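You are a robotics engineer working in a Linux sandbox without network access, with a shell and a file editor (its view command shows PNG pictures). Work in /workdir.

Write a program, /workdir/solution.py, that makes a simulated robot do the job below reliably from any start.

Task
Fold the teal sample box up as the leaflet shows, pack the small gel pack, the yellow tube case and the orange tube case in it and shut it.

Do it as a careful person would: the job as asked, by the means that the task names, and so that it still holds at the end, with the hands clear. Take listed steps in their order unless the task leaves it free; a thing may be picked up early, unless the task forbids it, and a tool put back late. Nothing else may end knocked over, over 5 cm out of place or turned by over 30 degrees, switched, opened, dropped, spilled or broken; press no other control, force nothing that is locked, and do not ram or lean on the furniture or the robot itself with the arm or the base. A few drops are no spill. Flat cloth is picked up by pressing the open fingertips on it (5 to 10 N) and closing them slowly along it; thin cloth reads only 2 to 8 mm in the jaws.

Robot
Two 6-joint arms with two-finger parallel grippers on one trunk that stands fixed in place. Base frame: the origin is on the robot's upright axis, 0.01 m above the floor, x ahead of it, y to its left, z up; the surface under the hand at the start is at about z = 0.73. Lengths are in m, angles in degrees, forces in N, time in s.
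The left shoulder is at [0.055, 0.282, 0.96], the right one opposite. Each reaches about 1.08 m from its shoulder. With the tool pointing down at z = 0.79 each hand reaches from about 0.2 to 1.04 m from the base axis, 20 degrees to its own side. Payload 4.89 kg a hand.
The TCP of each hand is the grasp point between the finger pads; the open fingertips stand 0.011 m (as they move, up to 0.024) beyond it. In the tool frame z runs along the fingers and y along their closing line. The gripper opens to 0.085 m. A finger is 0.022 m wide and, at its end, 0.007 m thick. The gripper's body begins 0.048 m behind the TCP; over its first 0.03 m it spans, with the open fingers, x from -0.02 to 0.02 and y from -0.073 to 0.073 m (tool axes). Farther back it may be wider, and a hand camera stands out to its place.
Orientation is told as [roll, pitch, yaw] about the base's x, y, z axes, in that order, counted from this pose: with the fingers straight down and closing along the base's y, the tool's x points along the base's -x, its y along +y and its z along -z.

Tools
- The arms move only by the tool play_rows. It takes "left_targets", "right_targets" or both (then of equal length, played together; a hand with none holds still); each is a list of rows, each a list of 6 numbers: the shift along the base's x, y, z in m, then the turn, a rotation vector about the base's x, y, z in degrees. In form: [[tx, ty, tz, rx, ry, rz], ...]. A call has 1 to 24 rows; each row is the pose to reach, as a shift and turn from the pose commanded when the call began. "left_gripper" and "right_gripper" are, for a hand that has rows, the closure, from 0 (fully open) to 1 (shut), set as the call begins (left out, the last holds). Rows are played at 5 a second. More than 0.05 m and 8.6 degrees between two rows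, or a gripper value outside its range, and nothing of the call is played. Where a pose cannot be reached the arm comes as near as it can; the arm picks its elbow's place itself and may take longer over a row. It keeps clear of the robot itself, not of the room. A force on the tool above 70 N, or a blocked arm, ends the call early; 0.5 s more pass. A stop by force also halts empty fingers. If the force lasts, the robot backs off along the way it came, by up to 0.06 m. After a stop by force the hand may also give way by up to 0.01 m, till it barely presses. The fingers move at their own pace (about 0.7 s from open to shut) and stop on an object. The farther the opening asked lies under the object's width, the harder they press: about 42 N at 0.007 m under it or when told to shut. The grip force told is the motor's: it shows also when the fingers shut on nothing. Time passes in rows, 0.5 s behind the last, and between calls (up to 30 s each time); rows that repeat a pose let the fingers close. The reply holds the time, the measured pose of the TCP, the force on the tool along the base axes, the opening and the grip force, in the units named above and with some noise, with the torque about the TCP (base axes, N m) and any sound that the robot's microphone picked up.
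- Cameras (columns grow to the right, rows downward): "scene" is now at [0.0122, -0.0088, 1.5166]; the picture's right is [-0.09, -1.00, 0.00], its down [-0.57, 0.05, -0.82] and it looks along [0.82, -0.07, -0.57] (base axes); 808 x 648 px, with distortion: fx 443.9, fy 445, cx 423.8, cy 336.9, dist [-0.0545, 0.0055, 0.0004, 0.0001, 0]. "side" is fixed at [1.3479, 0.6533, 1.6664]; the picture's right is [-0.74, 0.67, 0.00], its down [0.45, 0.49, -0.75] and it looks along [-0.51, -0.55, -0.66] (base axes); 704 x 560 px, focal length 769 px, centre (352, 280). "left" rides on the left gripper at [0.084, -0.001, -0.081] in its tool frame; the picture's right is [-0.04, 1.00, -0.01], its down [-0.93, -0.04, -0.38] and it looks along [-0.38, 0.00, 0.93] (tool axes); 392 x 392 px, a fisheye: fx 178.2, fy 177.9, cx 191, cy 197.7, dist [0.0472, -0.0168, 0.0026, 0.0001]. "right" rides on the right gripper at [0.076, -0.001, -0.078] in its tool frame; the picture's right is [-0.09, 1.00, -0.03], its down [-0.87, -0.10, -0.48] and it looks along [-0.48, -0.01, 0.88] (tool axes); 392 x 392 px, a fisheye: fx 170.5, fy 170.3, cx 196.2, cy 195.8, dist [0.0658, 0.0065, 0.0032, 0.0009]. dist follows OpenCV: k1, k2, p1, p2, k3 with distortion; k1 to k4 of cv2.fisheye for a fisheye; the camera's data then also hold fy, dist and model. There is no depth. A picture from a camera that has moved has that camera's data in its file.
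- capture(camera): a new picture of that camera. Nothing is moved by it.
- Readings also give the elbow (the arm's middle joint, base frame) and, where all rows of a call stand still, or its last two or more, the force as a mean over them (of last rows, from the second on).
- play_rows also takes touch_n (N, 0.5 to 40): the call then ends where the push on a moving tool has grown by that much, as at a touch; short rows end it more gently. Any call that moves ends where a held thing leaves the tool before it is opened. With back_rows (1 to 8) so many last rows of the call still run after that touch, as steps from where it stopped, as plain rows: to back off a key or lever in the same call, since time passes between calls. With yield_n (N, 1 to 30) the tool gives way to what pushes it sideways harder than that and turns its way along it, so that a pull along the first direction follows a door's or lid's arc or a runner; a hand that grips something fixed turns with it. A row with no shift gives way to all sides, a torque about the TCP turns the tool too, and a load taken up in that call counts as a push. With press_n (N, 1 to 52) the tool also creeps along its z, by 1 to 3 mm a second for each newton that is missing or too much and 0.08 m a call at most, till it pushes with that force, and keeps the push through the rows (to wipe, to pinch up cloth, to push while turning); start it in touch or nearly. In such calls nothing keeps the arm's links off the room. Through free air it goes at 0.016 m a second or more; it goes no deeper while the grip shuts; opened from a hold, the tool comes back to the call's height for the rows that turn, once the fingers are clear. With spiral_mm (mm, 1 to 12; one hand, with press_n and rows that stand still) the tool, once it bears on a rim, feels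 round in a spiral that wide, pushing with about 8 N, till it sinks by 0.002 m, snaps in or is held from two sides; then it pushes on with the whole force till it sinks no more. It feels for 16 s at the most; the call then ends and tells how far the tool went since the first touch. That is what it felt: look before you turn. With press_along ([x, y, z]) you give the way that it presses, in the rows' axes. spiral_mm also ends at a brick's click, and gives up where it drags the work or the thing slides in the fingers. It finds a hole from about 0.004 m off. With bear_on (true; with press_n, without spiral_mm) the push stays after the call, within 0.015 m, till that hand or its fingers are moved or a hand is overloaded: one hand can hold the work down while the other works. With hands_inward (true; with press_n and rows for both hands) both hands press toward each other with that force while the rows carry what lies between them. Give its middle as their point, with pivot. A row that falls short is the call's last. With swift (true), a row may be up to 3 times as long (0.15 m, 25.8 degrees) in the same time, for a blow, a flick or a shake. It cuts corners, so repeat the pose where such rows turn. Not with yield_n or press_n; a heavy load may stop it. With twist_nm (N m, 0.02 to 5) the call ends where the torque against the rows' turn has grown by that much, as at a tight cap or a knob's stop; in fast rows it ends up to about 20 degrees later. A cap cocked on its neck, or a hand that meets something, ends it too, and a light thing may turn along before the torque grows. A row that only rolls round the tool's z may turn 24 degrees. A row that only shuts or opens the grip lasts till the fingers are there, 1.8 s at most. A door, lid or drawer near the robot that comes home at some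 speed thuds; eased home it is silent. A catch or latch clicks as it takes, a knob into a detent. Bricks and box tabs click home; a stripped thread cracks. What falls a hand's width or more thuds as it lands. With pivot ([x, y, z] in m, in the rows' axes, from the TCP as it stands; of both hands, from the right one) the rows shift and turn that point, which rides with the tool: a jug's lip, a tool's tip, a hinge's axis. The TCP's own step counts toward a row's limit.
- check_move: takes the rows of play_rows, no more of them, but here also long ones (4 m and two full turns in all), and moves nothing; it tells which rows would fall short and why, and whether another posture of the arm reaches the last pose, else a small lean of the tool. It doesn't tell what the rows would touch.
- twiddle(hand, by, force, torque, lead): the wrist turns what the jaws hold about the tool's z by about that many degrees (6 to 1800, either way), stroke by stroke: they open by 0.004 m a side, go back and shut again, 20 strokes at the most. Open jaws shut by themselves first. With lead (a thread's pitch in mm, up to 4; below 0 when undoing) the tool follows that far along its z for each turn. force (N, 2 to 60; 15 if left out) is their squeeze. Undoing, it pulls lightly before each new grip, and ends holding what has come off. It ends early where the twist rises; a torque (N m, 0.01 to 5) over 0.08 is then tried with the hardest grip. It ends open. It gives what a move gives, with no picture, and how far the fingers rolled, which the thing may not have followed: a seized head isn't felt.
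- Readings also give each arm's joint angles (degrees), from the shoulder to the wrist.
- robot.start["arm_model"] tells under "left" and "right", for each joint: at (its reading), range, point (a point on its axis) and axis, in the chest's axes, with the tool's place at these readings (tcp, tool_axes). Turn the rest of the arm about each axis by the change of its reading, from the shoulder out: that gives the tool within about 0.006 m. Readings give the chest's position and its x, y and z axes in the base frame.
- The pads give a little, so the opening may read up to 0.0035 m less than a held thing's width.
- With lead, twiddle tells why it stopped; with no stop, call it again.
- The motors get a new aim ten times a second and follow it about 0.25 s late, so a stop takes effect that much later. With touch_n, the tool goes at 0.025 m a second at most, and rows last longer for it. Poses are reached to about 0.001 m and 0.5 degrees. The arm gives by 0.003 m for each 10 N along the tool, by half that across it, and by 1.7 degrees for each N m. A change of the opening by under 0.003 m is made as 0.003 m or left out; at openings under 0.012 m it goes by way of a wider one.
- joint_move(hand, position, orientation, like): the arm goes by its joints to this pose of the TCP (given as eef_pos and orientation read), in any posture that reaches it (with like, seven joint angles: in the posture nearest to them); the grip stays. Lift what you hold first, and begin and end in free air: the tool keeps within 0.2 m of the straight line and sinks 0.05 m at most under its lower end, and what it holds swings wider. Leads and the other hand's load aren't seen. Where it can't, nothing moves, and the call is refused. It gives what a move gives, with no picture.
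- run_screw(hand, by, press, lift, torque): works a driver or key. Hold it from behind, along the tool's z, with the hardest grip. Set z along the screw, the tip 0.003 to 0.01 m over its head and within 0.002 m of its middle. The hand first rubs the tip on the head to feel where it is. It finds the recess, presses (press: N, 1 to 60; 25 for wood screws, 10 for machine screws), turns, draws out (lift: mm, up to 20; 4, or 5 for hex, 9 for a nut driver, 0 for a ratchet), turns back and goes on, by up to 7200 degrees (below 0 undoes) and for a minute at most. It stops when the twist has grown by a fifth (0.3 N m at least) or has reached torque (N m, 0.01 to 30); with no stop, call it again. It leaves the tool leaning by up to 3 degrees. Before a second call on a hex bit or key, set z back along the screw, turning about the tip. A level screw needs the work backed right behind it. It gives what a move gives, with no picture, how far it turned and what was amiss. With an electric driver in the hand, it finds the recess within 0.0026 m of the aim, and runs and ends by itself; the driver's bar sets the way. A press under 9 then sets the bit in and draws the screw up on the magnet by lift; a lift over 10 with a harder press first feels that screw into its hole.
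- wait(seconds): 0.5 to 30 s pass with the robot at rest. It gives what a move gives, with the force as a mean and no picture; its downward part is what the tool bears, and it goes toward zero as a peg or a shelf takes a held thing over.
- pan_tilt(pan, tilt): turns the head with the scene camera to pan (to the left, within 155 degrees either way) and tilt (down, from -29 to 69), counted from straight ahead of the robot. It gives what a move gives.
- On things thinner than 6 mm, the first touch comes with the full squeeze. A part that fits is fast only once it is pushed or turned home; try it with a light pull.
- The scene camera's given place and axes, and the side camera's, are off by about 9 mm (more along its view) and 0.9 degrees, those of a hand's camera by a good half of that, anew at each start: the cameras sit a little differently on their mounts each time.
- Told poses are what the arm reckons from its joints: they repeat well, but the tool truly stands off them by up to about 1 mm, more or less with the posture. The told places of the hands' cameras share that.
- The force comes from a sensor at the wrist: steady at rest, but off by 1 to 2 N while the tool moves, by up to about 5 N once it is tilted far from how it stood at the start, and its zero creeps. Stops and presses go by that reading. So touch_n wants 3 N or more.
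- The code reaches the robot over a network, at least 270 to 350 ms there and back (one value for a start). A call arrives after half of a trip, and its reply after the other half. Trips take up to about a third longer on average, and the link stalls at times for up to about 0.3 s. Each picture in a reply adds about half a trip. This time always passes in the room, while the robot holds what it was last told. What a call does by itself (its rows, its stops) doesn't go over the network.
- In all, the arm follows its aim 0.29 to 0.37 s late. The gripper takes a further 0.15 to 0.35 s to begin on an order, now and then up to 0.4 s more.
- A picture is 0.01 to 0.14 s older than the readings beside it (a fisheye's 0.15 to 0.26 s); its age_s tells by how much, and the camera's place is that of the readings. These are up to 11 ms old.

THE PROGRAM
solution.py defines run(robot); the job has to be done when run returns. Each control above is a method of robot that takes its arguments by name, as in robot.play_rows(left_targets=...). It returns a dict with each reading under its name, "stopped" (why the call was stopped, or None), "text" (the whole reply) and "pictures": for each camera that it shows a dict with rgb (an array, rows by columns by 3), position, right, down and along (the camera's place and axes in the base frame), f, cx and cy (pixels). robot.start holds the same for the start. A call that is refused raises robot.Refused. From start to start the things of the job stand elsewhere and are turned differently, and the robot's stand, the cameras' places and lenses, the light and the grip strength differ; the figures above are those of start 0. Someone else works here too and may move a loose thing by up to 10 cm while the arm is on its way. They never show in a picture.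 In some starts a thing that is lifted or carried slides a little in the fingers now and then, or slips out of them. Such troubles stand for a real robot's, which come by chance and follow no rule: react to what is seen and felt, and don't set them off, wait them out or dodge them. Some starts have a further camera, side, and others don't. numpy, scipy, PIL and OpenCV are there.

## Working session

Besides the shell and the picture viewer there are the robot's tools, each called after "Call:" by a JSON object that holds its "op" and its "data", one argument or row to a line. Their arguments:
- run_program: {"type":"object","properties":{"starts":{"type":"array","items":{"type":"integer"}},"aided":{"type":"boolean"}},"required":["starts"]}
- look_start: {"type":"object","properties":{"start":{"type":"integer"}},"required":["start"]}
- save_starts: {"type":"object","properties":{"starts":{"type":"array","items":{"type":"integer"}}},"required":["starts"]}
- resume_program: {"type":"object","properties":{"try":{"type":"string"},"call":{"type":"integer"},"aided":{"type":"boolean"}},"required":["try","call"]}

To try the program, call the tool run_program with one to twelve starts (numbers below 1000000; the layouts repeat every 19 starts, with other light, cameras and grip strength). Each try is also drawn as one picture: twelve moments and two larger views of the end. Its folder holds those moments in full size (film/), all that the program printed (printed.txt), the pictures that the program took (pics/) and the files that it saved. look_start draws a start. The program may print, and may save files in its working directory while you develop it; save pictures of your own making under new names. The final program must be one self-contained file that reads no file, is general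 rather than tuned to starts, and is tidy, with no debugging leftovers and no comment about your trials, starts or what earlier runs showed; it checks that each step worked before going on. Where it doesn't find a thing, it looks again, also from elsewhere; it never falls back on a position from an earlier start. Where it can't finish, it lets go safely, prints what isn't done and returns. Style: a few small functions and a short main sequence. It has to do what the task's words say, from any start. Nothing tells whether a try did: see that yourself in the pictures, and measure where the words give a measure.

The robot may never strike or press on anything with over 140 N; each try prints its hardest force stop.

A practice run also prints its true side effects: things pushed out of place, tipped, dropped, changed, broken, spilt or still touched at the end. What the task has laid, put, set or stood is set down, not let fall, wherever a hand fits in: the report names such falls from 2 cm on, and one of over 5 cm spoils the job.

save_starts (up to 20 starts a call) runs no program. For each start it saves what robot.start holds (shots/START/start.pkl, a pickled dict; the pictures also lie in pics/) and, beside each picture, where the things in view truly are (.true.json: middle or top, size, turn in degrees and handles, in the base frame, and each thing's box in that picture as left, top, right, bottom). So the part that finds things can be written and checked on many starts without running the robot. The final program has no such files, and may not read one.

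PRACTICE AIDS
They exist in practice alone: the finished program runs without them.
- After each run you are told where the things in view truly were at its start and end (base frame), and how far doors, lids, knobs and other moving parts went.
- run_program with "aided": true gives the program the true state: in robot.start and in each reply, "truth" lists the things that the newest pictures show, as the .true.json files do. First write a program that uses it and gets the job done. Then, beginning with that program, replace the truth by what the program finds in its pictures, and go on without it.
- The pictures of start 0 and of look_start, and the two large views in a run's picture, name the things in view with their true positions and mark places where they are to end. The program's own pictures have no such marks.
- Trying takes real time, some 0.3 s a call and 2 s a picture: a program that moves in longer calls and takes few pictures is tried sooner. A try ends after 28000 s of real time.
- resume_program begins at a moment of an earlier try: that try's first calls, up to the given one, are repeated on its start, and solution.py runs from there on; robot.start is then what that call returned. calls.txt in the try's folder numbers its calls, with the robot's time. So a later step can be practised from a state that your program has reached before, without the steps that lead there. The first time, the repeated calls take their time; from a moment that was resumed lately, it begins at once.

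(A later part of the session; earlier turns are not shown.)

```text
Stopped because the fingers have not come to bear on the box. Not done: folding the box, packing it, shutting it.
The hands could not be taken clear: a place is out of reach.

start 23: the program ran to its end; ended at 605 s after 313 calls; force stops 0; side effects: none; picture: runs/051_start23/film.png
truly, at the start (base frame, m): teal sample box middle [0.722, 0.016, 0.742], turned -83.0 degrees; small gel pack middle [0.655, 0.203, 0.75]; teal sample box inside top [0.723, 0.017, 0.743], turned -83.0 degrees; yellow tube case middle [0.716, -0.217, 0.749], turned -64.0 degrees; orange tube case middle [0.617, -0.256, 0.749], turned 116.0 degrees; teal sample box left front ear middle [0.622, 0.119, 0.742], turned to -0.0 degrees (shut 90.0, open 0.0); teal sample box left side middle [0.708, 0.13, 0.742], turned to 0.0 degrees (shut 90.0, open 0.0); teal sample box left back ear middle [0.791, 0.14, 0.742], turned to 0.0 degrees (shut 90.0, open 0.0); teal sample box right front ear middle [0.649, -0.107, 0.742], turned to -0.0 degrees (shut 90.0, open 0.0); teal sample box front wall middle [0.638, 0.006, 0.742], turned to -0.0 degrees (shut 90.0, open 0.0); teal sample box wall top middle [0.612, 0.003, 0.742], turned to -0.0 degrees (shut 90.0, open 0.0); teal sample box right side middle [0.736, -0.097, 0.742], turned to 0.0 degrees (shut 90.0, open 0.0); teal sample box inner wall middle [0.587, 0.0, 0.742], turned to 0.0 degrees (shut 90.0, open 0.0); teal sample box left lid wing middle [0.874, 0.139, 0.742], turned to 0.0 degrees (shut 90.0, open 0.0); teal lab t-shirt middle [0.862, 0.435, 0.786], its own corners (two of the hem, then the upper outer ends) [[0.9, 0.534, 0.742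], [0.883, 0.502, 0.742], [0.819, 0.531, 0.771], [0.832, 0.53, 0.744]], the middle of its top edge [0.842, 0.376, 0.819], 12% lying open; teal sample box back wall middle [0.805, 0.027, 0.742], turned to -0.0 degrees (shut 90.0, open 0.0)
truly, at the end (base frame, m): teal sample box middle [0.655, 0.005, 0.742], turned -83.0 degrees; small gel pack middle [0.652, 0.06, 0.753]; teal sample box inside top [0.656, 0.005, 0.743], turned -83.0 degrees; yellow tube case middle [0.667, -0.051, 0.752], turned -82.0 degrees; orange tube case middle [0.66, 0.0, 0.752], turned 97.0 degrees; teal sample box left side middle [0.643, 0.095, 0.764], turned to 89.7 degrees (shut 90.0, open 0.0); teal sample box left lid wing middle [0.648, 0.09, 0.77], turned to 96.1 degrees (shut 90.0, open 0.0); teal sample box left front ear middle [0.588, 0.06, 0.764], turned to 89.6 degrees (shut 90.0, open 0.0); teal sample box right front ear middle [0.605, -0.065, 0.764], turned to 89.6 degrees (shut 90.0, open 0.0); teal sample box right side middle [0.666, -0.086, 0.764], turned to 90.4 degrees (shut 90.0, open 0.0); teal sample box right lid wing middle [0.67, -0.079, 0.77], turned to 96.4 degrees (shut 90.0, open 0.0); teal lab t-shirt middle [0.862, 0.435, 0.786], its own corners (two of the hem, then the upper outer ends) [[0.9, 0.534, 0.742], [0.883, 0.502, 0.742], [0.819, 0.531, 0.771], [0.832, 0.53, 0.744]], the middle of its top edge [0.842, 0.376, 0.819], 12% lying open; teal sample box left back ear middle [0.704, 0.078, 0.764], turned to 89.4 degrees (shut 90.0, open 0.0)
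truly, parts that move: teal sample box left front ear turns from 90 (shut) to 0 (open) degrees: -0 at the start, -32.3 to 126 on the way, 89.6 at the end; teal sample box left side turns from 90 (shut) to 0 (open) degrees: 0 at the start, 0 to 147.6 on the way, 89.7 at the end; teal sample box left back ear turns from 90 (shut) to 0 (open) degrees: 0 at the start, -32.2 to 166.8 on the way, 89.4 at the end; teal sample box right front ear turns from 90 (shut) to 0 (open) degrees: -0 at the start, -30.5 to 124.7 on the way, 89.6 at the end; teal sample box front wall turns from 90 (shut) to 0 (open) degrees: -0 at the start, -0 to 90.6 on the way, 89.4 at the end; teal sample box wall top turns from 90 (shut) to 0 (open) degrees: -0 at the start, -0 to 98.5 on the way, 81 at the end; teal sample box right side turns from 90 (shut) to 0 (open) degrees: 0 at the start, 0 to 147.2 on the way, 90.4 at the end; teal sample box inner wall turns from 90 (shut) to 0 (open) degrees: 0 at the start, -1.5 to 109.2 on the way, 98 at the end

start 24: the program ran to its end; ended at 275 s after 136 calls; force stops 0; side effects: none; picture: runs/051_start24/film.png
truly, at the start (base frame, m): teal sample box middle [0.642, 0.024, 0.74], turned -93.0 degrees; small gel pack middle [0.628, 0.225, 0.747]; teal sample box inside top [0.644, 0.024, 0.741], turned -93.0 degrees; yellow tube case middle [0.591, -0.243, 0.749], turned -70.0 degrees; orange tube case middle [0.701, -0.211, 0.749], turned 46.0 degrees; teal sample box left side middle [0.648, 0.138, 0.74], turned to 0.0 degrees (shut 90.0, open 0.0); teal sample box left front ear middle [0.562, 0.143, 0.74], turned to -0.0 degrees (shut 90.0, open 0.0); teal sample box left back ear middle [0.732, 0.134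, 0.74], turned to 0.0 degrees (shut 90.0, open 0.0); teal sample box front wall middle [0.558, 0.029, 0.74], turned to -0.0 degrees (shut 90.0, open 0.0); teal sample box wall top middle [0.532, 0.03, 0.74], turned to -0.0 degrees (shut 90.0, open 0.0); teal sample box back wall middle [0.727, 0.02, 0.74], turned to -0.0 degrees (shut 90.0, open 0.0); teal sample box left lid wing middle [0.813, 0.119, 0.74], turned to 0.0 degrees (shut 90.0, open 0.0); teal sample box inner wall middle [0.507, 0.031, 0.74], turned to 0.0 degrees (shut 90.0, open 0.0); teal sample box right back ear middle [0.72, -0.094, 0.74], turned to 0.0 degrees (shut 90.0, open 0.0); teal sample box right side middle [0.637, -0.09, 0.74], turned to 0.0 degrees (shut 90.0, open 0.0); teal sample box right lid wing middle [0.803, -0.087, 0.74], turned to 0.0 degrees (shut 90.0, open 0.0)
truly, at the end (base frame, m): teal sample box middle [0.649, 0.024, 0.74], turned -94.0 degrees; small gel pack middle [0.628, 0.225, 0.747]; teal sample box inside top [0.651, 0.024, 0.742], turned -94.0 degrees; yellow tube case middle [0.591, -0.243, 0.749], turned -70.0 degrees; orange tube case middle [0.701, -0.211, 0.749], turned 46.0 degrees; teal sample box left front ear middle [0.595, 0.09, 0.762], turned to 89.6 degrees (shut 90.0, open 0.0); teal sample box left side middle [0.655, 0.115, 0.763], turned to 90.5 degrees (shut 90.0, open 0.0); teal sample box right side middle [0.644, -0.067, 0.763], turned to 90.2 degrees (shut 90.0, open 0.0); teal sample box wall top middle [0.591, 0.028, 0.786], turned to 81.1 degrees (shut 90.0, open 0.0); teal lab t-shirt middle [0.862, 0.46, 0.784], its own corners (two of the hem, then the upper outer ends) [[0.908, 0.555, 0.74], [0.889, 0.525, 0.74], [0.827,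 0.558, 0.769], [0.84, 0.556, 0.742]], the middle of its top edge [0.838, 0.402, 0.817], 12% lying open; teal sample box right front ear middle [0.587, -0.035, 0.762], turned to 89.6 degrees (shut 90.0, open 0.0); teal sample box front wall middle [0.588, 0.028, 0.763], turned to 89.4 degrees (shut 90.0, open 0.0); teal sample box inner wall middle [0.595, 0.027, 0.764], turned to 97.9 degrees (shut 90.0, open 0.0)
truly, parts that move: teal sample box left side turns from 90 (shut) to 0 (open) degrees: 0 at the start, 0 to 147.6 on the way, 90.5 at the end; teal sample box left front ear turns from 90 (shut) to 0 (open) degrees: -0 at the start, -32.3 to 126.6 on the way, 89.6 at the end; teal sample box left back ear turns from 90 (shut) to 0 (open) degrees: 0 at the start, -32.2 to 166.6 on the way, 88.2 at the end; teal sample box front wall turns from 90 (shut) to 0 (open) degrees: -0 at the start, -0 to 90.6 on the way, 89.4 at the end; teal sample box wall top turns from 90 (shut) to 0 (open) degrees: -0 at the start, -0 to 98.5 on the way, 81.1 at the end; teal sample box back wall turns from 90 (shut) to 0 (open) degrees: -0 at the start, -0 to 0.1 on the way, -0 at the end; teal sample box left lid wing turns from 90 (shut) to 0 (open) degrees: 0 at the start, 0 to 0 on the way, 0 at the end; teal sample box inner wall turns from 90 (shut) to 0 (open) degrees: 0 at the start, -1.3 to 109.4 on the way, 97.9 at the end
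Stopped because the fingers have not come to bear on the box. Not done: folding the box, packing it, shutting it.

start 25: the program ran to its end; ended at 669 s after 333 calls; force stops 0; side effects: none; picture: runs/051_start25/film.png
truly, at the start (base frame, m): teal sample box middle [0.667, -0.001, 0.738], turned -108.0 degrees; small gel pack middle [0.591, 0.182, 0.745]; teal sample box inside top [0.669, -0.001, 0.739], turned -108.0 degrees; yellow tube case middle [0.734, -0.244, 0.746], turned 29.0 degrees; orange tube case middle [0.605, -0.233, 0.746], turned -72.0 degrees; teal sample box left front ear middle [0.619, 0.134, 0.738], turned to -0.0 degrees (shut 90.0, open 0.0); teal sample box left side middle [0.702, 0.108, 0.738], turned to 0.0 degrees (shut 90.0, open 0.0); teal sample box inner wall middle [0.538, 0.04, 0.738], turned to 0.0 degrees (shut 90.0, open 0.0); teal sample box wall top middle [0.562, 0.033, 0.738], turned to -0.0 degrees (shut 90.0, open 0.0); teal sample box front wall middle [0.587, 0.025, 0.738], turned to -0.0 degrees (shut 90.0, open 0.0); teal sample box right side middle [0.633, -0.11, 0.738], turned to 0.0 degrees (shut 90.0, open 0.0); teal sample box right back ear middle [0.712, -0.135, 0.738], turned to 0.0 degrees (shut 90.0, open 0.0); teal sample box left back ear middle [0.781, 0.082, 0.738], turned to 0.0 degrees (shut 90.0, open 0.0); teal sample box right front ear middle [0.55, -0.083, 0.738], turned to -0.0 degrees (shut 90.0, open 0.0); teal sample box right lid wing middle [0.794, -0.15, 0.738], turned to 0.0 degrees (shut 90.0, open 0.0); teal sample box back wall middle [0.747, -0.026, 0.738], turned to -0.0 degrees (shut 90.0, open 0.0)
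truly, at the end (base frame, m): teal sample box middle [0.603, 0.021, 0.738], turned -108.0 degrees; small gel pack middle [0.626, 0.071, 0.748]; teal sample box inside top [0.605, 0.02, 0.739], turned -108.0 degrees; yellow tube case middle [0.591, -0.033, 0.749], turned 72.0 degrees; orange tube case middle [0.607, 0.018, 0.749], turned -108.0 degrees; teal lab t-shirt middle [0.788, 0.459, 0.782], its own corners (two of the hem, then the upper outer ends) [[0.818, 0.561, 0.738], [0.804, 0.528, 0.738], [0.737, 0.551, 0.767], [0.751, 0.551, 0.74]], the middle of its top edge [0.773, 0.399, 0.815], 12% lying open; teal sample box left front ear middle [0.567, 0.099, 0.76], turned to 89.6 degrees (shut 90.0, open 0.0); teal sample box left side middle [0.631, 0.108, 0.761], turned to 90.3 degrees (shut 90.0, open 0.0); teal sample box left lid wing middle [0.633, 0.1, 0.767], turned to 97.1 degrees (shut 90.0, open 0.0); teal sample box right side middle [0.575, -0.066, 0.761], turned to 90.1 degrees (shut 90.0, open 0.0); teal sample box right lid wing middle [0.581, -0.061, 0.767], turned to 97.0 degrees (shut 90.0, open 0.0); teal sample box wall top middle [0.547, 0.039, 0.783], turned to 81.9 degrees (shut 90.0, open 0.0); teal sample box front wall middle [0.544, 0.04, 0.761], turned to 89.4 degrees (shut 90.0, open 0.0); teal sample box lid flap middle [0.555, 0.037, 0.766], turned to 87.2 degrees (shut 90.0, open 0.0); teal sample box inner wall middle [0.551, 0.038, 0.762], turned to 97.1 degrees (shut 90.0, open 0.0); teal sample box right back ear middle [0.638, -0.06, 0.76], turned to 89.4 degrees (shut 90.0, open 0.0)
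truly, parts that move: teal sample box left front ear turns from 90 (shut) to 0 (open) degrees: -0 at the start, -30.8 to 125.2 on the way, 89.6 at the end; teal sample box left side turns from 90 (shut) to 0 (open) degrees: 0 at the start, 0 to 147.3 on the way, 90.3 at the end; teal sample box inner wall turns from 90 (shut) to 0 (open) degrees: 0 at the start, -1.6 to 109.2 on the way, 97.1 at the end; teal sample box wall top turns from 90 (shut) to 0 (open) degrees: -0 at the start, -0 to 98.5 on the way, 81.9 at the end; teal sample box front wall turns from 90 (shut) to 0 (open) degrees: -0 at the start, -0 to 90.6 on the way, 89.4 at the end; teal sample box right side turns from 90 (shut) to 0 (open) degrees: 0 at the start, 0 to 152.2 on the way, 90.1 at the end; teal sample box right back ear turns from 90 (shut) to 0 (open) degrees: 0 at the start, -50.5 to 163.9 on the way, 89.4 at the end; teal sample box left back ear turns from 90 (shut) to 0 (open) degrees: 0 at the start, -30.7 to 166.4 on the way, 89.4 at the end

start 30: the program ran to its end; ended at 598 s after 297 calls; force stops 0; side effects: none; picture: runs/051_start30/film.png
truly, at the start (base frame, m): teal sample box middle [0.657, 0.036, 0.736], turned -111.0 degrees; small gel pack middle [0.616, 0.276, 0.744]; teal sample box inside top [0.659, 0.035, 0.737], turned -111.0 degrees; yellow tube case middle [0.667, -0.175, 0.744], turned -117.0 degrees; orange tube case middle [0.824, -0.179, 0.744], turned -91.0 degrees; teal sample box left front ear middle [0.617, 0.173, 0.736], turned to -0.0 degrees (shut 90.0, open 0.0); teal sample box left side middle [0.698, 0.143, 0.736], turned to 0.0 degrees (shut 90.0, open 0.0); teal sample box front wall middle [0.579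, 0.066, 0.736], turned to -0.0 degrees (shut 90.0, open 0.0); teal sample box wall top middle [0.554, 0.075, 0.736], turned to -0.0 degrees (shut 90.0, open 0.0); teal sample box left back ear middle [0.776, 0.113, 0.736], turned to 0.0 degrees (shut 90.0, open 0.0); teal sample box inner wall middle [0.531, 0.084, 0.736], turned to 0.0 degrees (shut 90.0, open 0.0); teal sample box back wall middle [0.736, 0.006, 0.736], turned to -0.0 degrees (shut 90.0, open 0.0); teal sample box left lid wing middle [0.849, 0.074, 0.736], turned to 0.0 degrees (shut 90.0, open 0.0); teal sample box right front ear middle [0.536, -0.04, 0.736], turned to -0.0 degrees (shut 90.0, open 0.0); teal lab t-shirt middle [0.814, 0.513, 0.78], its own corners (two of the hem, then the upper outer ends) [[0.844, 0.615, 0.736], [0.83, 0.582, 0.736], [0.763, 0.605, 0.765], [0.777, 0.605, 0.738]], the middle of its top edge [0.799, 0.453, 0.813], 12% lying open; teal sample box right side middle [0.617, -0.071, 0.736], turned to 0.0 degrees (shut 90.0, open 0.0)
truly, at the end (base frame, m): teal sample box middle [0.595, 0.062, 0.736], turned -111.0 degrees; small gel pack middle [0.619, 0.109, 0.747]; teal sample box inside top [0.596, 0.061, 0.737], turned -111.0 degrees; yellow tube case middle [0.578, 0.007, 0.747], turned -112.0 degrees; orange tube case middle [0.598, 0.058, 0.747], turned -111.0 degrees; teal sample box left front ear middle [0.563, 0.142, 0.758], turned to 89.6 degrees (shut 90.0, open 0.0); teal sample box left side middle [0.628, 0.147, 0.758], turned to 90.3 degrees (shut 90.0, open 0.0); teal sample box left lid wing middle [0.63, 0.14, 0.765], turned to 97.0 degrees (shut 90.0, open 0.0); teal sample box wall top middle [0.54, 0.083, 0.781], turned to 81.6 degrees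 (shut 90.0, open 0.0); teal sample box front wall middle [0.537, 0.085, 0.758], turned to 89.4 degrees (shut 90.0, open 0.0); teal sample box lid flap middle [0.548, 0.08, 0.765], turned to 87.6 degrees (shut 90.0, open 0.0); teal sample box inner wall middle [0.544, 0.082, 0.76], turned to 97.4 degrees (shut 90.0, open 0.0); teal lab t-shirt middle [0.814, 0.513, 0.78], its own corners (two of the hem, then the upper outer ends) [[0.844, 0.615, 0.736], [0.83, 0.582, 0.736], [0.763, 0.605, 0.765], [0.777, 0.605, 0.738]], the middle of its top edge [0.799, 0.453, 0.813], 12% lying open; teal sample box lid middle [0.601, 0.059, 0.782], turned to 91.8 degrees (shut 90.0, open 0.0); teal sample box left back ear middle [0.673, 0.102, 0.758], turned to 89.4 degrees (shut 90.0, open 0.0); teal sample box right front ear middle [0.517, 0.025, 0.758], turned to 89.6 degrees (shut 90.0, open 0.0)
truly, parts that move: teal sample box left front ear turns from 90 (shut) to 0 (open) degrees: -0 at the start, -33 to 125.1 on the way, 89.6 at the end; teal sample box left side turns from 90 (shut) to 0 (open) degrees: 0 at the start, 0 to 147.8 on the way, 90.3 at the end; teal sample box front wall turns from 90 (shut) to 0 (open) degrees: -0 at the start, -0 to 90.6 on the way, 89.4 at the end; teal sample box wall top turns from 90 (shut) to 0 (open) degrees: -0 at the start, -0 to 98.5 on the way, 81.6 at the end; teal sample box left back ear turns from 90 (shut) to 0 (open) degrees: 0 at the start, -33 to 168.3 on the way, 89.4 at the end; teal sample box inner wall turns from 90 (shut) to 0 (open) degrees: 0 at the start, -1.5 to 109 on the way, 97.4 at the end; teal sample box back wall turns from 90 (shut) to 0 (open) degrees: -0 at the start, -0.2 to 90.6 on the way, 87.1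 at the end; teal sample box left lid wing turns from 90 (shut) to 0 (open) degrees: 0 at the start, 0 to 172 on the way, 97 at the end

start 32: the program ran to its end; ended at 604 s after 297 calls; force stops 0; side effects: none; picture: runs/051_start32/film.png
truly, at the start (base frame, m): teal sample box middle [0.706, 0.144, 0.75], turned -99.0 degrees; small gel pack middle [0.651, 0.366, 0.758]; teal sample box inside top [0.708, 0.144, 0.752], turned -99.0 degrees; yellow tube case middle [0.685, -0.101, 0.759], turned 80.0 degrees; orange tube case middle [0.773, -0.074, 0.759], turned -140.0 degrees; teal sample box left front ear middle [0.637, 0.27, 0.75], turned to -0.0 degrees (shut 90.0, open 0.0); teal sample box left side middle [0.723, 0.257, 0.75], turned to 0.0 degrees (shut 90.0, open 0.0); teal sample box right side middle [0.689, 0.031, 0.75], turned to 0.0 degrees (shut 90.0, open 0.0); teal sample box right front ear middle [0.604, 0.044, 0.75], turned to -0.0 degrees (shut 90.0, open 0.0); teal sample box left back ear middle [0.806, 0.245, 0.75], turned to 0.0 degrees (shut 90.0, open 0.0); teal sample box right back ear middle [0.772, 0.019, 0.75], turned to 0.0 degrees (shut 90.0, open 0.0); teal sample box front wall middle [0.623, 0.157, 0.75], turned to -0.0 degrees (shut 90.0, open 0.0); teal sample box wall top middle [0.597, 0.161, 0.75], turned to -0.0 degrees (shut 90.0, open 0.0); teal sample box inner wall middle [0.572, 0.164, 0.75], turned to 0.0 degrees (shut 90.0, open 0.0); teal sample box left lid wing middle [0.886, 0.222, 0.75], turned to 0.0 degrees (shut 90.0, open 0.0); teal sample box back wall middle [0.79, 0.132, 0.75], turned to -0.0 degrees (shut 90.0, open 0.0)
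truly, at the end (base frame, m): teal sample box middle [0.64, 0.155, 0.75], turned -98.0 degrees; small gel pack middle [0.652, 0.207, 0.761]; teal sample box inside top [0.642, 0.154, 0.752], turned -98.0 degrees; yellow tube case middle [0.637, 0.097, 0.762], turned 81.0 degrees; orange tube case middle [0.644, 0.151, 0.762], turned -98.0 degrees; teal sample box left front ear middle [0.59, 0.225, 0.772], turned to 89.6 degrees (shut 90.0, open 0.0); teal sample box left side middle [0.652, 0.245, 0.773], turned to 90.4 degrees (shut 90.0, open 0.0); teal sample box left lid wing middle [0.656, 0.238, 0.779], turned to 96.7 degrees (shut 90.0, open 0.0); teal sample box wall top middle [0.582, 0.162, 0.796], turned to 81.6 degrees (shut 90.0, open 0.0); teal sample box front wall middle [0.579, 0.163, 0.773], turned to 89.4 degrees (shut 90.0, open 0.0); teal sample box lid flap middle [0.59, 0.161, 0.778], turned to 87.0 degrees (shut 90.0, open 0.0); teal sample box inner wall middle [0.586, 0.162, 0.774], turned to 97.4 degrees (shut 90.0, open 0.0); teal sample box lid middle [0.647, 0.154, 0.795], turned to 92.5 degrees (shut 90.0, open 0.0); teal sample box left back ear middle [0.707, 0.212, 0.772], turned to 89.4 degrees (shut 90.0, open 0.0); teal sample box right front ear middle [0.573, 0.1, 0.773], turned to 89.6 degrees (shut 90.0, open 0.0); teal sample box back wall middle [0.702, 0.146, 0.773], turned to 87.2 degrees (shut 90.0, open 0.0)
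truly, parts that move: teal sample box left front ear turns from 90 (shut) to 0 (open) degrees: -0 at the start, -30.9 to 126.2 on the way, 89.6 at the end; teal sample box left side turns from 90 (shut) to 0 (open) degrees: 0 at the start, 0 to 147.3 on the way, 90.4 at the end; teal sample box right side turns from 90 (shut) to 0 (open) degrees: 0 at the start, 0 to 150.6 on the way, 90 at the end; teal sample box right front ear turns from 90 (shut) to 0 (open) degrees: -0 at the start, -44.7 to 124.9 on the way, 89.6 at the end; teal sample box left back ear turns from 90 (shut) to 0 (open) degrees: 0 at the start, -30.9 to 167.6 on the way, 89.4 at the end; teal sample box right back ear turns from 90 (shut) to 0 (open) degrees: 0 at the start, -44.6 to 164.4 on the way, 89.3 at the end; teal sample box front wall turns from 90 (shut) to 0 (open) degrees: -0 at the start, -0 to 90.6 on the way, 89.4 at the end; teal sample box wall top turns from 90 (shut) to 0 (open) degrees: -0 at the start, -0 to 98.5 on the way, 81.6 at the end

start 33: the program ran to its end; ended at 625 s after 297 calls; force stops 0; side effects: none; picture: runs/051_start33/film.png
truly, at the start (base frame, m): teal sample box middle [0.639, 0.115, 0.75], turned -94.0 degrees; small gel pack middle [0.609, 0.324, 0.757]; teal sample box inside top [0.64, 0.115, 0.751], turned -94.0 degrees; yellow tube case middle [0.737, -0.097, 0.759], turned 2.0 degrees; orange tube case middle [0.641, -0.125, 0.759], turned 129.0 degrees; teal sample box left front ear middle [0.561, 0.235, 0.75], turned to -0.0 degrees (shut 90.0, open 0.0); teal sample box left side middle [0.647, 0.229, 0.75], turned to 0.0 degrees (shut 90.0, open 0.0); teal sample box right side middle [0.63, 0.001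, 0.75], turned to 0.0 degrees (shut 90.0, open 0.0); teal sample box right front ear middle [0.543, 0.008, 0.75], turned to -0.0 degrees (shut 90.0, open 0.0); teal sample box wall top middle [0.529, 0.123, 0.75], turned to -0.0 degrees (shut 90.0, open 0.0); teal sample box front wall middle [0.555, 0.121, 0.75], turned to -0.0 degrees (shut 90.0, open 0.0); teal sample box inner wall middle [0.503, 0.125, 0.75], turned to 0.0 degrees (shut 90.0, open 0.0); teal sample box right back ear middle [0.713, -0.005, 0.75], turned to 0.0 degrees (shut 90.0, open 0.0); teal sample box left back ear middle [0.731, 0.222, 0.75], turned to 0.0 degrees (shut 90.0, open 0.0); teal sample box right lid wing middle [0.796, -0.001, 0.75], turned to 0.0 degrees (shut 90.0, open 0.0); teal sample box back wall middle [0.723, 0.108, 0.75], turned to -0.0 degrees (shut 90.0, open 0.0)
truly, at the end (base frame, m): teal sample box middle [0.573, 0.118, 0.75], turned -94.0 degrees; small gel pack middle [0.583, 0.169, 0.761]; teal sample box inside top [0.575, 0.117, 0.751], turned -94.0 degrees; yellow tube case middle [0.573, 0.058, 0.762], turned -95.0 degrees; orange tube case middle [0.578, 0.112, 0.762], turned 85.0 degrees; teal sample box left side middle [0.58, 0.209, 0.773], turned to 90.4 degrees (shut 90.0, open 0.0); teal sample box left lid wing middle [0.584, 0.202, 0.779], turned to 97.4 degrees (shut 90.0, open 0.0); teal sample box left front ear middle [0.52, 0.185, 0.772], turned to 89.6 degrees (shut 90.0, open 0.0); teal sample box wall top middle [0.515, 0.122, 0.795], turned to 81.7 degrees (shut 90.0, open 0.0); teal sample box left back ear middle [0.637, 0.179, 0.772], turned to 89.4 degrees (shut 90.0, open 0.0); teal sample box lid flap middle [0.523, 0.121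, 0.778], turned to 87.3 degrees (shut 90.0, open 0.0); teal sample box front wall middle [0.512, 0.122, 0.773], turned to 89.4 degrees (shut 90.0, open 0.0); teal sample box inner wall middle [0.519, 0.122, 0.774], turned to 97.3 degrees (shut 90.0, open 0.0); teal sample box lid middle [0.58, 0.117, 0.796], turned to 92.1 degrees (shut 90.0, open 0.0); teal sample box back wall middle [0.636, 0.113, 0.773], turned to 87.1 degrees (shut 90.0, open 0.0); teal sample box right front ear middle [0.51, 0.059, 0.772], turned to 89.6 degrees (shut 90.0, open 0.0)
truly, parts that move: teal sample box left front ear turns from 90 (shut) to 0 (open) degrees: -0 at the start, -42.3 to 127.7 on the way, 89.6 at the end; teal sample box left side turns from 90 (shut) to 0 (open) degrees: 0 at the start, 0 to 150 on the way, 90.4 at the end; teal sample box right side turns from 90 (shut) to 0 (open) degrees: 0 at the start, 0 to 150.4 on the way, 90.1 at the end; teal sample box right front ear turns from 90 (shut) to 0 (open) degrees: -0 at the start, -44.1 to 127.6 on the way, 89.6 at the end; teal sample box wall top turns from 90 (shut) to 0 (open) degrees: -0 at the start, -0 to 98.6 on the way, 81.7 at the end; teal sample box front wall turns from 90 (shut) to 0 (open) degrees: -0 at the start, -0 to 90.6 on the way, 89.4 at the end; teal sample box inner wall turns from 90 (shut) to 0 (open) degrees: 0 at the start, -0.9 to 109.1 on the way, 97.3 at the end; teal sample box right back ear turns from 90 (shut) to 0 (open) degrees: 0 at the start, -44 to 166.4 on the way, 89.4 at the end

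start 35: the program ran to its end; ended at 326 s after 161 calls; force stops 0; side effects: none; picture: runs/051_start35/film.png
truly, at the start (base frame, m): teal sample box middle [0.651, 0.208, 0.747], turned -64.0 degrees; small gel pack middle [0.617, 0.404, 0.756]; teal sample box inside top [0.652, 0.208, 0.749], turned -64.0 degrees; yellow tube case middle [0.751, -0.049, 0.757], turned -169.0 degrees; orange tube case middle [0.577, -0.072, 0.757], turned 55.0 degrees; teal sample box left back ear middle [0.676, 0.347, 0.747], turned to 0.0 degrees (shut 90.0, open 0.0); teal sample box left lid wing middle [0.754, 0.374, 0.747], turned to 0.0 degrees (shut 90.0, open 0.0); teal sample box left side middle [0.601, 0.31, 0.747], turned to 0.0 degrees (shut 90.0, open 0.0); teal sample box back wall middle [0.726, 0.245, 0.747], turned to -0.0 degrees (shut 90.0, open 0.0); teal sample box left front ear middle [0.523, 0.272, 0.747], turned to -0.0 degrees (shut 90.0, open 0.0); teal sample box lid middle [0.797, 0.28, 0.747], turned to -0.0 degrees (shut 90.0, open 0.0); teal sample box lid flap middle [0.864, 0.312, 0.747], turned to 0.0 degrees (shut 90.0, open 0.0); teal sample box right front ear middle [0.623, 0.067, 0.747], turned to -0.0 degrees (shut 90.0, open 0.0); teal lab t-shirt middle [0.81, 0.644, 0.792], its own corners (two of the hem, then the upper outer ends) [[0.842, 0.745, 0.748], [0.827, 0.713, 0.747], [0.761, 0.736, 0.776], [0.775, 0.736, 0.75]], the middle of its top edge [0.795, 0.584, 0.825], 12% lying open; teal sample box front wall middle [0.575, 0.171, 0.747], turned to -0.0 degrees (shut 90.0, open 0.0); teal sample box wall top middle [0.552, 0.159, 0.747], turned to -0.0 degrees (shut 90.0, open 0.0)
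truly, at the end (base frame, m): teal sample box middle [0.658, 0.21, 0.747], turned -63.0 degrees; small gel pack middle [0.608, 0.421, 0.756]; teal sample box inside top [0.66, 0.211, 0.749], turned -63.0 degrees; yellow tube case middle [0.751, -0.049, 0.757], turned -169.0 degrees; orange tube case middle [0.577, -0.072, 0.757], turned 55.0 degrees; teal sample box left side middle [0.617, 0.292, 0.77], turned to 90.0 degrees (shut 90.0, open 0.0); teal sample box left front ear middle [0.578, 0.24, 0.77], turned to 89.6 degrees (shut 90.0, open 0.0); teal sample box left back ear middle [0.681, 0.295, 0.77], turned to 89.0 degrees (shut 90.0, open 0.0); teal sample box wall top middle [0.606, 0.183, 0.793], turned to 80.7 degrees (shut 90.0, open 0.0); teal sample box inner wall middle [0.609, 0.185, 0.771], turned to 98.3 degrees (shut 90.0, open 0.0); teal sample box front wall middle [0.603, 0.182, 0.77], turned to 89.4 degrees (shut 90.0, open 0.0); teal sample box left lid wing middle [0.76, 0.377, 0.747], turned to 0.0 degrees (shut 90.0, open 0.0); teal sample box back wall middle [0.733, 0.248, 0.747], turned to -0.1 degrees (shut 90.0, open 0.0); teal sample box right front ear middle [0.634, 0.127, 0.77], turned to 89.6 degrees (shut 90.0, open 0.0); teal sample box right back ear middle [0.74, 0.177, 0.77], turned to 88.2 degrees (shut 90.0, open 0.0); teal sample box right side middle [0.699, 0.128, 0.77], turned to 90.5 degrees (shut 90.0, open 0.0)
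truly, parts that move: teal sample box left back ear turns from 90 (shut) to 0 (open) degrees: 0 at the start, -47 to 167.6 on the way, 89 at the end; teal sample box left lid wing turns from 90 (shut) to 0 (open) degrees: 0 at the start, 0 to 0 on the way, 0 at the end; teal sample box left side turns from 90 (shut) to 0 (open) degrees: 0 at the start, 0 to 151.2 on the way, 90 at the end; teal sample box back wall turns from 90 (shut) to 0 (open) degrees: -0 at the start, -0.2 to 0.4 on the way, -0.1 at the end; teal sample box left front ear turns from 90 (shut) to 0 (open) degrees: -0 at the start, -47 to 127.3 on the way, 89.6 at the end; teal sample box lid turns from 90 (shut) to 0 (open) degrees: -0 at the start, -0 to 0.1 on the way, 0.1 at the end; teal sample box lid flap turns from 90 (shut) to 0 (open) degrees: 0 at the start, 0 to 0 on the way, 0 at the end; teal sample box right front ear turns from 90 (shut) to 0 (open) degrees: -0 at the start, -37.3 to 124.4 on the way, 89.6 at the end
Stopped because the fingers have not come to bear on the box. Not done: folding the box, packing it, shutting it.

start 36: the program ran to its end; ended at 610 s after 296 calls; force stops 0; side effects: none; picture: runs/051_start36/film.png
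truly, at the start (base frame, m): teal sample box middle [0.707, 0.027, 0.749], turned -74.0 degrees; small gel pack middle [0.628, 0.237, 0.757]; teal sample box inside top [0.709, 0.028, 0.75], turned -74.0 degrees; yellow tube case middle [0.647, -0.209, 0.758], turned -172.0 degrees; orange tube case middle [0.801, -0.181, 0.758], turned -18.0 degrees; teal sample box right front ear middle [0.656, -0.107, 0.749], turned to -0.0 degrees (shut 90.0, open 0.0); teal sample box inner wall middle [0.577, -0.011, 0.749], turned to 0.0 degrees (shut 90.0, open 0.0); teal sample box wall top middle [0.602, -0.004, 0.749], turned to -0.0 degrees (shut 90.0, open 0.0); teal sample box right side middle [0.739, -0.082, 0.749], turned to 0.0 degrees (shut 90.0, open 0.0); teal sample box front wall middle [0.626, 0.003, 0.749], turned to -0.0 degrees (shut 90.0, open 0.0); teal sample box right back ear middle [0.82, -0.059, 0.749], turned to 0.0 degrees (shut 90.0, open 0.0); teal sample box left side middle [0.675, 0.137, 0.749], turned to 0.0 degrees (shut 90.0, open 0.0); teal lab t-shirt middle [0.834, 0.47, 0.793], its own corners (two of the hem, then the upper outer ends) [[0.871, 0.57, 0.749], [0.855, 0.538, 0.749], [0.79, 0.565, 0.778], [0.803, 0.564, 0.751]], the middle of its top edge [0.816, 0.41, 0.826], 12% lying open; teal sample box left front ear middle [0.592, 0.112, 0.749], turned to -0.0 degrees (shut 90.0, open 0.0); teal sample box left back ear middle [0.756, 0.16, 0.749], turned to 0.0 degrees (shut 90.0, open 0.0); teal sample box back wall middle [0.788, 0.051, 0.749], turned to -0.0 degrees (shut 90.0, open 0.0)
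truly, at the end (base frame, m): teal sample box middle [0.645, 0.007, 0.749], turned -73.0 degrees; small gel pack middle [0.635, 0.06, 0.76]; teal sample box inside top [0.646, 0.008, 0.75], turned -73.0 degrees; yellow tube case middle [0.665, -0.046, 0.761], turned 106.0 degrees; orange tube case middle [0.65, 0.006, 0.761], turned -73.0 degrees; teal sample box left side middle [0.619, 0.095, 0.772], turned to 89.9 degrees (shut 90.0, open 0.0); teal sample box left lid wing middle [0.625, 0.09, 0.778], turned to 97.3 degrees (shut 90.0, open 0.0); teal lab t-shirt middle [0.834, 0.47, 0.793], its own corners (two of the hem, then the upper outer ends) [[0.871, 0.57, 0.749], [0.855, 0.538, 0.749], [0.79, 0.565, 0.778], [0.803, 0.564, 0.751]], the middle of its top edge [0.816, 0.41, 0.826], 12% lying open; teal sample box right front ear middle [0.606, -0.069, 0.771], turned to 89.6 degrees (shut 90.0, open 0.0); teal sample box left front ear middle [0.571, 0.051, 0.772], turned to 89.6 degrees (shut 90.0, open 0.0); teal sample box left back ear middle [0.682, 0.087, 0.771], turned to 89.4 degrees (shut 90.0, open 0.0); teal sample box right side middle [0.671, -0.08, 0.772], turned to 90.2 degrees (shut 90.0, open 0.0); teal sample box right lid wing middle [0.673, -0.073, 0.778], turned to 97.4 degrees (shut 90.0, open 0.0); teal sample box wall top middle [0.588, -0.009, 0.795], turned to 81.3 degrees (shut 90.0, open 0.0)
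truly, parts that move: teal sample box right front ear turns from 90 (shut) to 0 (open) degrees: -0 at the start, -33.9 to 126.8 on the way, 89.6 at the end; teal sample box inner wall turns from 90 (shut) to 0 (open) degrees: 0 at the start, -1.3 to 109.2 on the way, 97.7 at the end; teal sample box wall top turns from 90 (shut) to 0 (open) degrees: -0 at the start, -0 to 98.4 on the way, 81.3 at the end; teal sample box right side turns from 90 (shut) to 0 (open) degrees: 0 at the start, 0 to 148 on the way, 90.2 at the end; teal sample box front wall turns from 90 (shut) to 0 (open) degrees: -0 at the start, -0 to 90.6 on the way, 89.4 at the end; teal sample box right back ear turns from 90 (shut) to 0 (open) degrees: 0 at the start, -33.8 to 165.9 on the way, 89.4 at the end; teal sample box left side turns from 90 (shut) to 0 (open) degrees: 0 at the start, 0 to 148.3 on the way, 89.9 at the end; teal sample box left front ear turns from 90 (shut) to 0 (open) degrees: -0 at the start, -35.5 to 126.6 on the way, 89.6 at the end

start 37: the program ran to its end; ended at 658 s after 314 calls; force stops 0; side effects: none; picture: runs/051_start37/film.png
truly, at the start (base frame, m): teal sample box middle [0.693, 0.144, 0.739], turned -84.0 degrees; small gel pack middle [0.621, 0.329, 0.748]; teal sample box inside top [0.694, 0.144, 0.741], turned -84.0 degrees; yellow tube case middle [0.623, -0.169, 0.748], turned -8.0 degrees; orange tube case middle [0.76, -0.146, 0.748], turned 113.0 degrees; teal sample box left front ear middle [0.594, 0.247, 0.739], turned to -0.0 degrees (shut 90.0, open 0.0); teal sample box left side middle [0.68, 0.257, 0.739], turned to 0.0 degrees (shut 90.0, open 0.0); teal sample box front wall middle [0.609, 0.134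, 0.739], turned to -0.0 degrees (shut 90.0, open 0.0); teal sample box wall top middle [0.583, 0.131, 0.739], turned to -0.0 degrees (shut 90.0, open 0.0); teal sample box inner wall middle [0.558, 0.128, 0.739], turned to 0.0 degrees (shut 90.0, open 0.0); teal sample box left back ear middle [0.763, 0.266, 0.739], turned to 0.0 degrees (shut 90.0, open 0.0); teal sample box right front ear middle [0.619, 0.021, 0.739], turned to -0.0 degrees (shut 90.0, open 0.0); teal sample box right side middle [0.705, 0.03, 0.739], turned to 0.0 degrees (shut 90.0, open 0.0); teal sample box back wall middle [0.776, 0.153, 0.739], turned to -0.0 degrees (shut 90.0, open 0.0); teal sample box left lid wing middle [0.846, 0.265, 0.739], turned to 0.0 degrees (shut 90.0, open 0.0); teal sample box right back ear middle [0.789, 0.04, 0.739], turned to 0.0 degrees (shut 90.0, open 0.0)
truly, at the end (base frame, m): teal sample box middle [0.626, 0.132, 0.739], turned -83.0 degrees; small gel pack middle [0.625, 0.189, 0.751]; teal sample box inside top [0.628, 0.133, 0.741], turned -83.0 degrees; yellow tube case middle [0.637, 0.076, 0.751], turned -84.0 degrees; orange tube case middle [0.631, 0.13, 0.751], turned 96.0 degrees; teal sample box left lid wing middle [0.621, 0.217, 0.77], turned to 97.2 degrees (shut 90.0, open 0.0); teal sample box left side middle [0.616, 0.223, 0.762], turned to 90.3 degrees (shut 90.0, open 0.0); teal sample box left front ear middle [0.561, 0.188, 0.762], turned to 89.6 degrees (shut 90.0, open 0.0); teal sample box wall top middle [0.568, 0.126, 0.785], turned to 82.3 degrees (shut 90.0, open 0.0); teal sample box left back ear middle [0.677, 0.205, 0.761], turned to 89.4 degrees (shut 90.0, open 0.0); teal sample box lid flap middle [0.576,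 0.127, 0.77], turned to 88.3 degrees (shut 90.0, open 0.0); teal sample box front wall middle [0.565, 0.125, 0.762], turned to 89.4 degrees (shut 90.0, open 0.0); teal sample box inner wall middle [0.572, 0.126, 0.763], turned to 96.7 degrees (shut 90.0, open 0.0); teal sample box lid middle [0.633, 0.133, 0.786], turned to 90.9 degrees (shut 90.0, open 0.0); teal sample box back wall middle [0.689, 0.14, 0.762], turned to 87.0 degrees (shut 90.0, open 0.0); teal sample box right front ear middle [0.575, 0.063, 0.762], turned to 89.6 degrees (shut 90.0, open 0.0)
truly, parts that move: teal sample box left front ear turns from 90 (shut) to 0 (open) degrees: -0 at the start, -37.1 to 126.1 on the way, 89.6 at the end; teal sample box left side turns from 90 (shut) to 0 (open) degrees: 0 at the start, 0 to 148.7 on the way, 90.3 at the end; teal sample box front wall turns from 90 (shut) to 0 (open) degrees: -0 at the start, -0 to 90.6 on the way, 89.4 at the end; teal sample box wall top turns from 90 (shut) to 0 (open) degrees: -0 at the start, -0 to 98.2 on the way, 82.3 at the end; teal sample box inner wall turns from 90 (shut) to 0 (open) degrees: 0 at the start, -1.3 to 109 on the way, 96.7 at the end; teal sample box left back ear turns from 90 (shut) to 0 (open) degrees: 0 at the start, -37 to 167 on the way, 89.4 at the end; teal sample box right front ear turns from 90 (shut) to 0 (open) degrees: -0 at the start, -45.4 to 127.4 on the way, 89.6 at the end; teal sample box right side turns from 90 (shut) to 0 (open) degrees: 0 at the start, 0 to 150.8 on the way, 89.4 at the end
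```

```bash
cd /workdir && ls && wc -l src/*.py && cat src/a_motion.py
```

```text
__pycache__
dev
lg.sh
mk.sh
pics
runs
shots
solution.py
src
start0
tmp
  161 src/a_motion.py
  134 src/b_vision.py
   43 src/c_look.py
  220 src/d_fold.py
   71 src/dev.py
  131 src/e_pack.py
   61 src/f_shut.py
   27 src/g_main.py
  848 total
"""Folds the teal sample box, packs the gel pack and both tube cases in it and shuts it.

Lengths are in mm. Most places are given in the box's frame: u toward the lid, v to the left and
z up from the table. s is 1 for the left hand or side and -1 for the right one.
"""
from collections import namedtuple
from itertools import product

import cv2
import numpy as np
from scipy.ndimage import map_coordinates
from scipy.optimize import least_squares
from scipy.spatial.transform import Rotation

HANDS = {1: "left", -1: "right"}
FINGER_END = np.array([11, 7.5, 24])  # a corner of the shut fingers' end, from the TCP
X, Y, Z = np.eye(3)
norm = np.linalg.norm


class Trouble(Exception):
    """A step has not worked."""


def check(worked, fault):
    if not worked:
        raise Trouble(fault)


def vec(*numbers):
    return np.array(numbers, float)


def cs(degrees):
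    return vec(np.cos(np.radians(degrees)), np.sin(np.radians(degrees)))


def turn(axis, degrees):
    return Rotation.from_rotvec(np.radians(degrees) * np.asarray(axis, float)).as_matrix()


class Frame:
    """A place and a turn on the table."""

    def __init__(self, origin, yaw):
        self.origin, self.yaw, self.axes = vec(*origin), yaw, turn(Z, yaw)

    def world(self, points):
        return self.origin + np.asarray(points, float) @ self.axes.T

    def local(self, points):
        return (points - self.origin) @ self.axes

    def moved(self, u, v, spin):
        return Frame(self.world((u, v, 0)), self.yaw + spin)


# ---------------------------------------------------------------- moving

def tool(yaw=0, left=0, away=0):
    """Fingers down, turned by yaw; then the wrist leans to the left and toward the lid."""
    return turn(X, -left) @ turn(Y, away) @ turn(Z, yaw) @ np.diag([-1.0, 1.0, -1.0])


def stance(s, lean=0, away=0):
    """The hand with its camera, and its lean, to its own side."""
    return turn(Y, away) @ tool(-90 * s, lean * s)


def from_shoulder(s, place):
    return (place - vec(60, 420 * s, 0)) * (1, 1, 0)


class Arms:
    """The robot, where its hands are aimed, and what is known of the box and the cameras."""

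    def __init__(self, robot):
        self.robot, self.reply, self.clicks = robot, robot.start, 0
        self.aim = {s: self.measured(s) for s in HANDS}
        self.box = self.home = Frame((700, 0, 735), 0)  # the middle of the work area, till the box is found
        self.mounts = {camera: np.zeros(6) for camera in ("scene", "left", "right")}

    def read(self, s, what):
        return np.array(self.reply[f"{HANDS[s]}_{what}"], float)

    def measured(self, s):
        angles = Rotation.from_euler("xyz", self.read(s, "orientation"), degrees=True)
        return 1000 * self.read(s, "eef_pos"), angles.as_matrix() @ tool()

    def force(self, s):
        return self.read(s, "ft_force") @ self.box.axes

    def pose(self, point, R, toward=0 * Z, frame=None):
        """The TCP's pose that puts the fingers' end, or its edge toward some side, on a point of the box's frame."""
        frame = frame or self.box
        offset = FINGER_END * (*np.sign(np.round(toward @ R, 6))[:2], 1)
        return frame.world(point - R @ offset), frame.axes @ R

    def rows(self, s, poses, step):
        out, (p0, R0) = [], self.aim[s]
        for p, R, *own_step in poses:
            spin = Rotation.from_matrix(R @ R0.T).as_rotvec(degrees=True)
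            n = int(max(norm(p - p0) / min(own_step + [step]), norm(spin) / 8.4)) + 1
            out += [(p0 + (p - p0) * k / n, turn(spin, k / n) @ R0) for k in range(1, n + 1)]
            p0, R0 = p, R
        return out

    def move(self, ways, step=45, opening=None, rest=0, **options):
        """Leads hands through poses (place, turn and, if slower, mm a row). True if it was stopped."""
        ways = {s: self.rows(s, poses or [self.aim[s]], step) for s, poses in ways.items()}
        count = max(map(len, ways.values())) + rest
        for first in range(0, count, 24):
            call = dict(options)
            for s, way in ways.items():
                (p0, R0), part = self.aim[s], (way + way[-1:] * count)[first:min(first + 24, count)]
                call[HANDS[s] + "_targets"] = [
                    np.r_[(p - p0) / 1000, Rotation.from_matrix(R @ R0.T).as_rotvec(degrees=True)].tolist()
                    for p, R in part]
                if opening is not None and first == 0:
                    call[HANDS[s] + "_gripper"] = float(np.clip(1 - opening / 85, 0, 1))
                self.aim[s] = part[-1]
            self.reply = self.robot.play_rows(**call)
            self.clicks += self.reply["text"].count("click")
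            short = "out of reach" in self.reply["text"]
            if short or self.reply["stopped"]:
                self.aim.update({s: self.measured(s) for s in ways})
                check(not short, "a place is out of reach")
                check("passed its limit" not in self.reply["text"], "a hand has run into something")
                return True
        return False

    def wait(self, seconds):
        self.reply = self.robot.wait(seconds=seconds)

    def felt(self, s, poses):
        """Leads a hand through poses and tells how the force on it, taken at rest, has changed."""
        self.wait(0.8)
        before = self.force(s)
        self.move({s: poses})
        self.wait(0.8)
        return self.force(s) - before

    def grip(self, s, opening):
        """Opens or shuts a hand where it is and tells the opening that it comes to."""
        self.move({s: []}, opening=opening, rest=3)
        return 1000 * self.read(s, "width")

    def bear(self, s, pose, newtons):
        """Sets the shut fingers down at a pose and leaves them pressing there, by the arm's own give."""
        p, R = pose
        out = from_shoulder(s, p)
        aim = p - newtons * (0.11 * out / norm(out) + 0.47 * Z)
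        self.move({s: [(p + 60 * Z, R), (p + 9 * Z, R, 25), (p, R, 5), (aim, R, 7)]})
        check(self.force(s)[2] > 0.4 * newtons, "the fingers have not come to bear on the box")

    def rise(self, s, height=75):
        """Eases a hand off what it presses on and takes it straight up."""
        p, R = self.measured(s)[0], self.aim[s][1]
        self.move({s: [(p, R, 9), (vec(*p[:2], max(p[2], self.box.origin[2] + height + FINGER_END[2])), R, 30)]})
```

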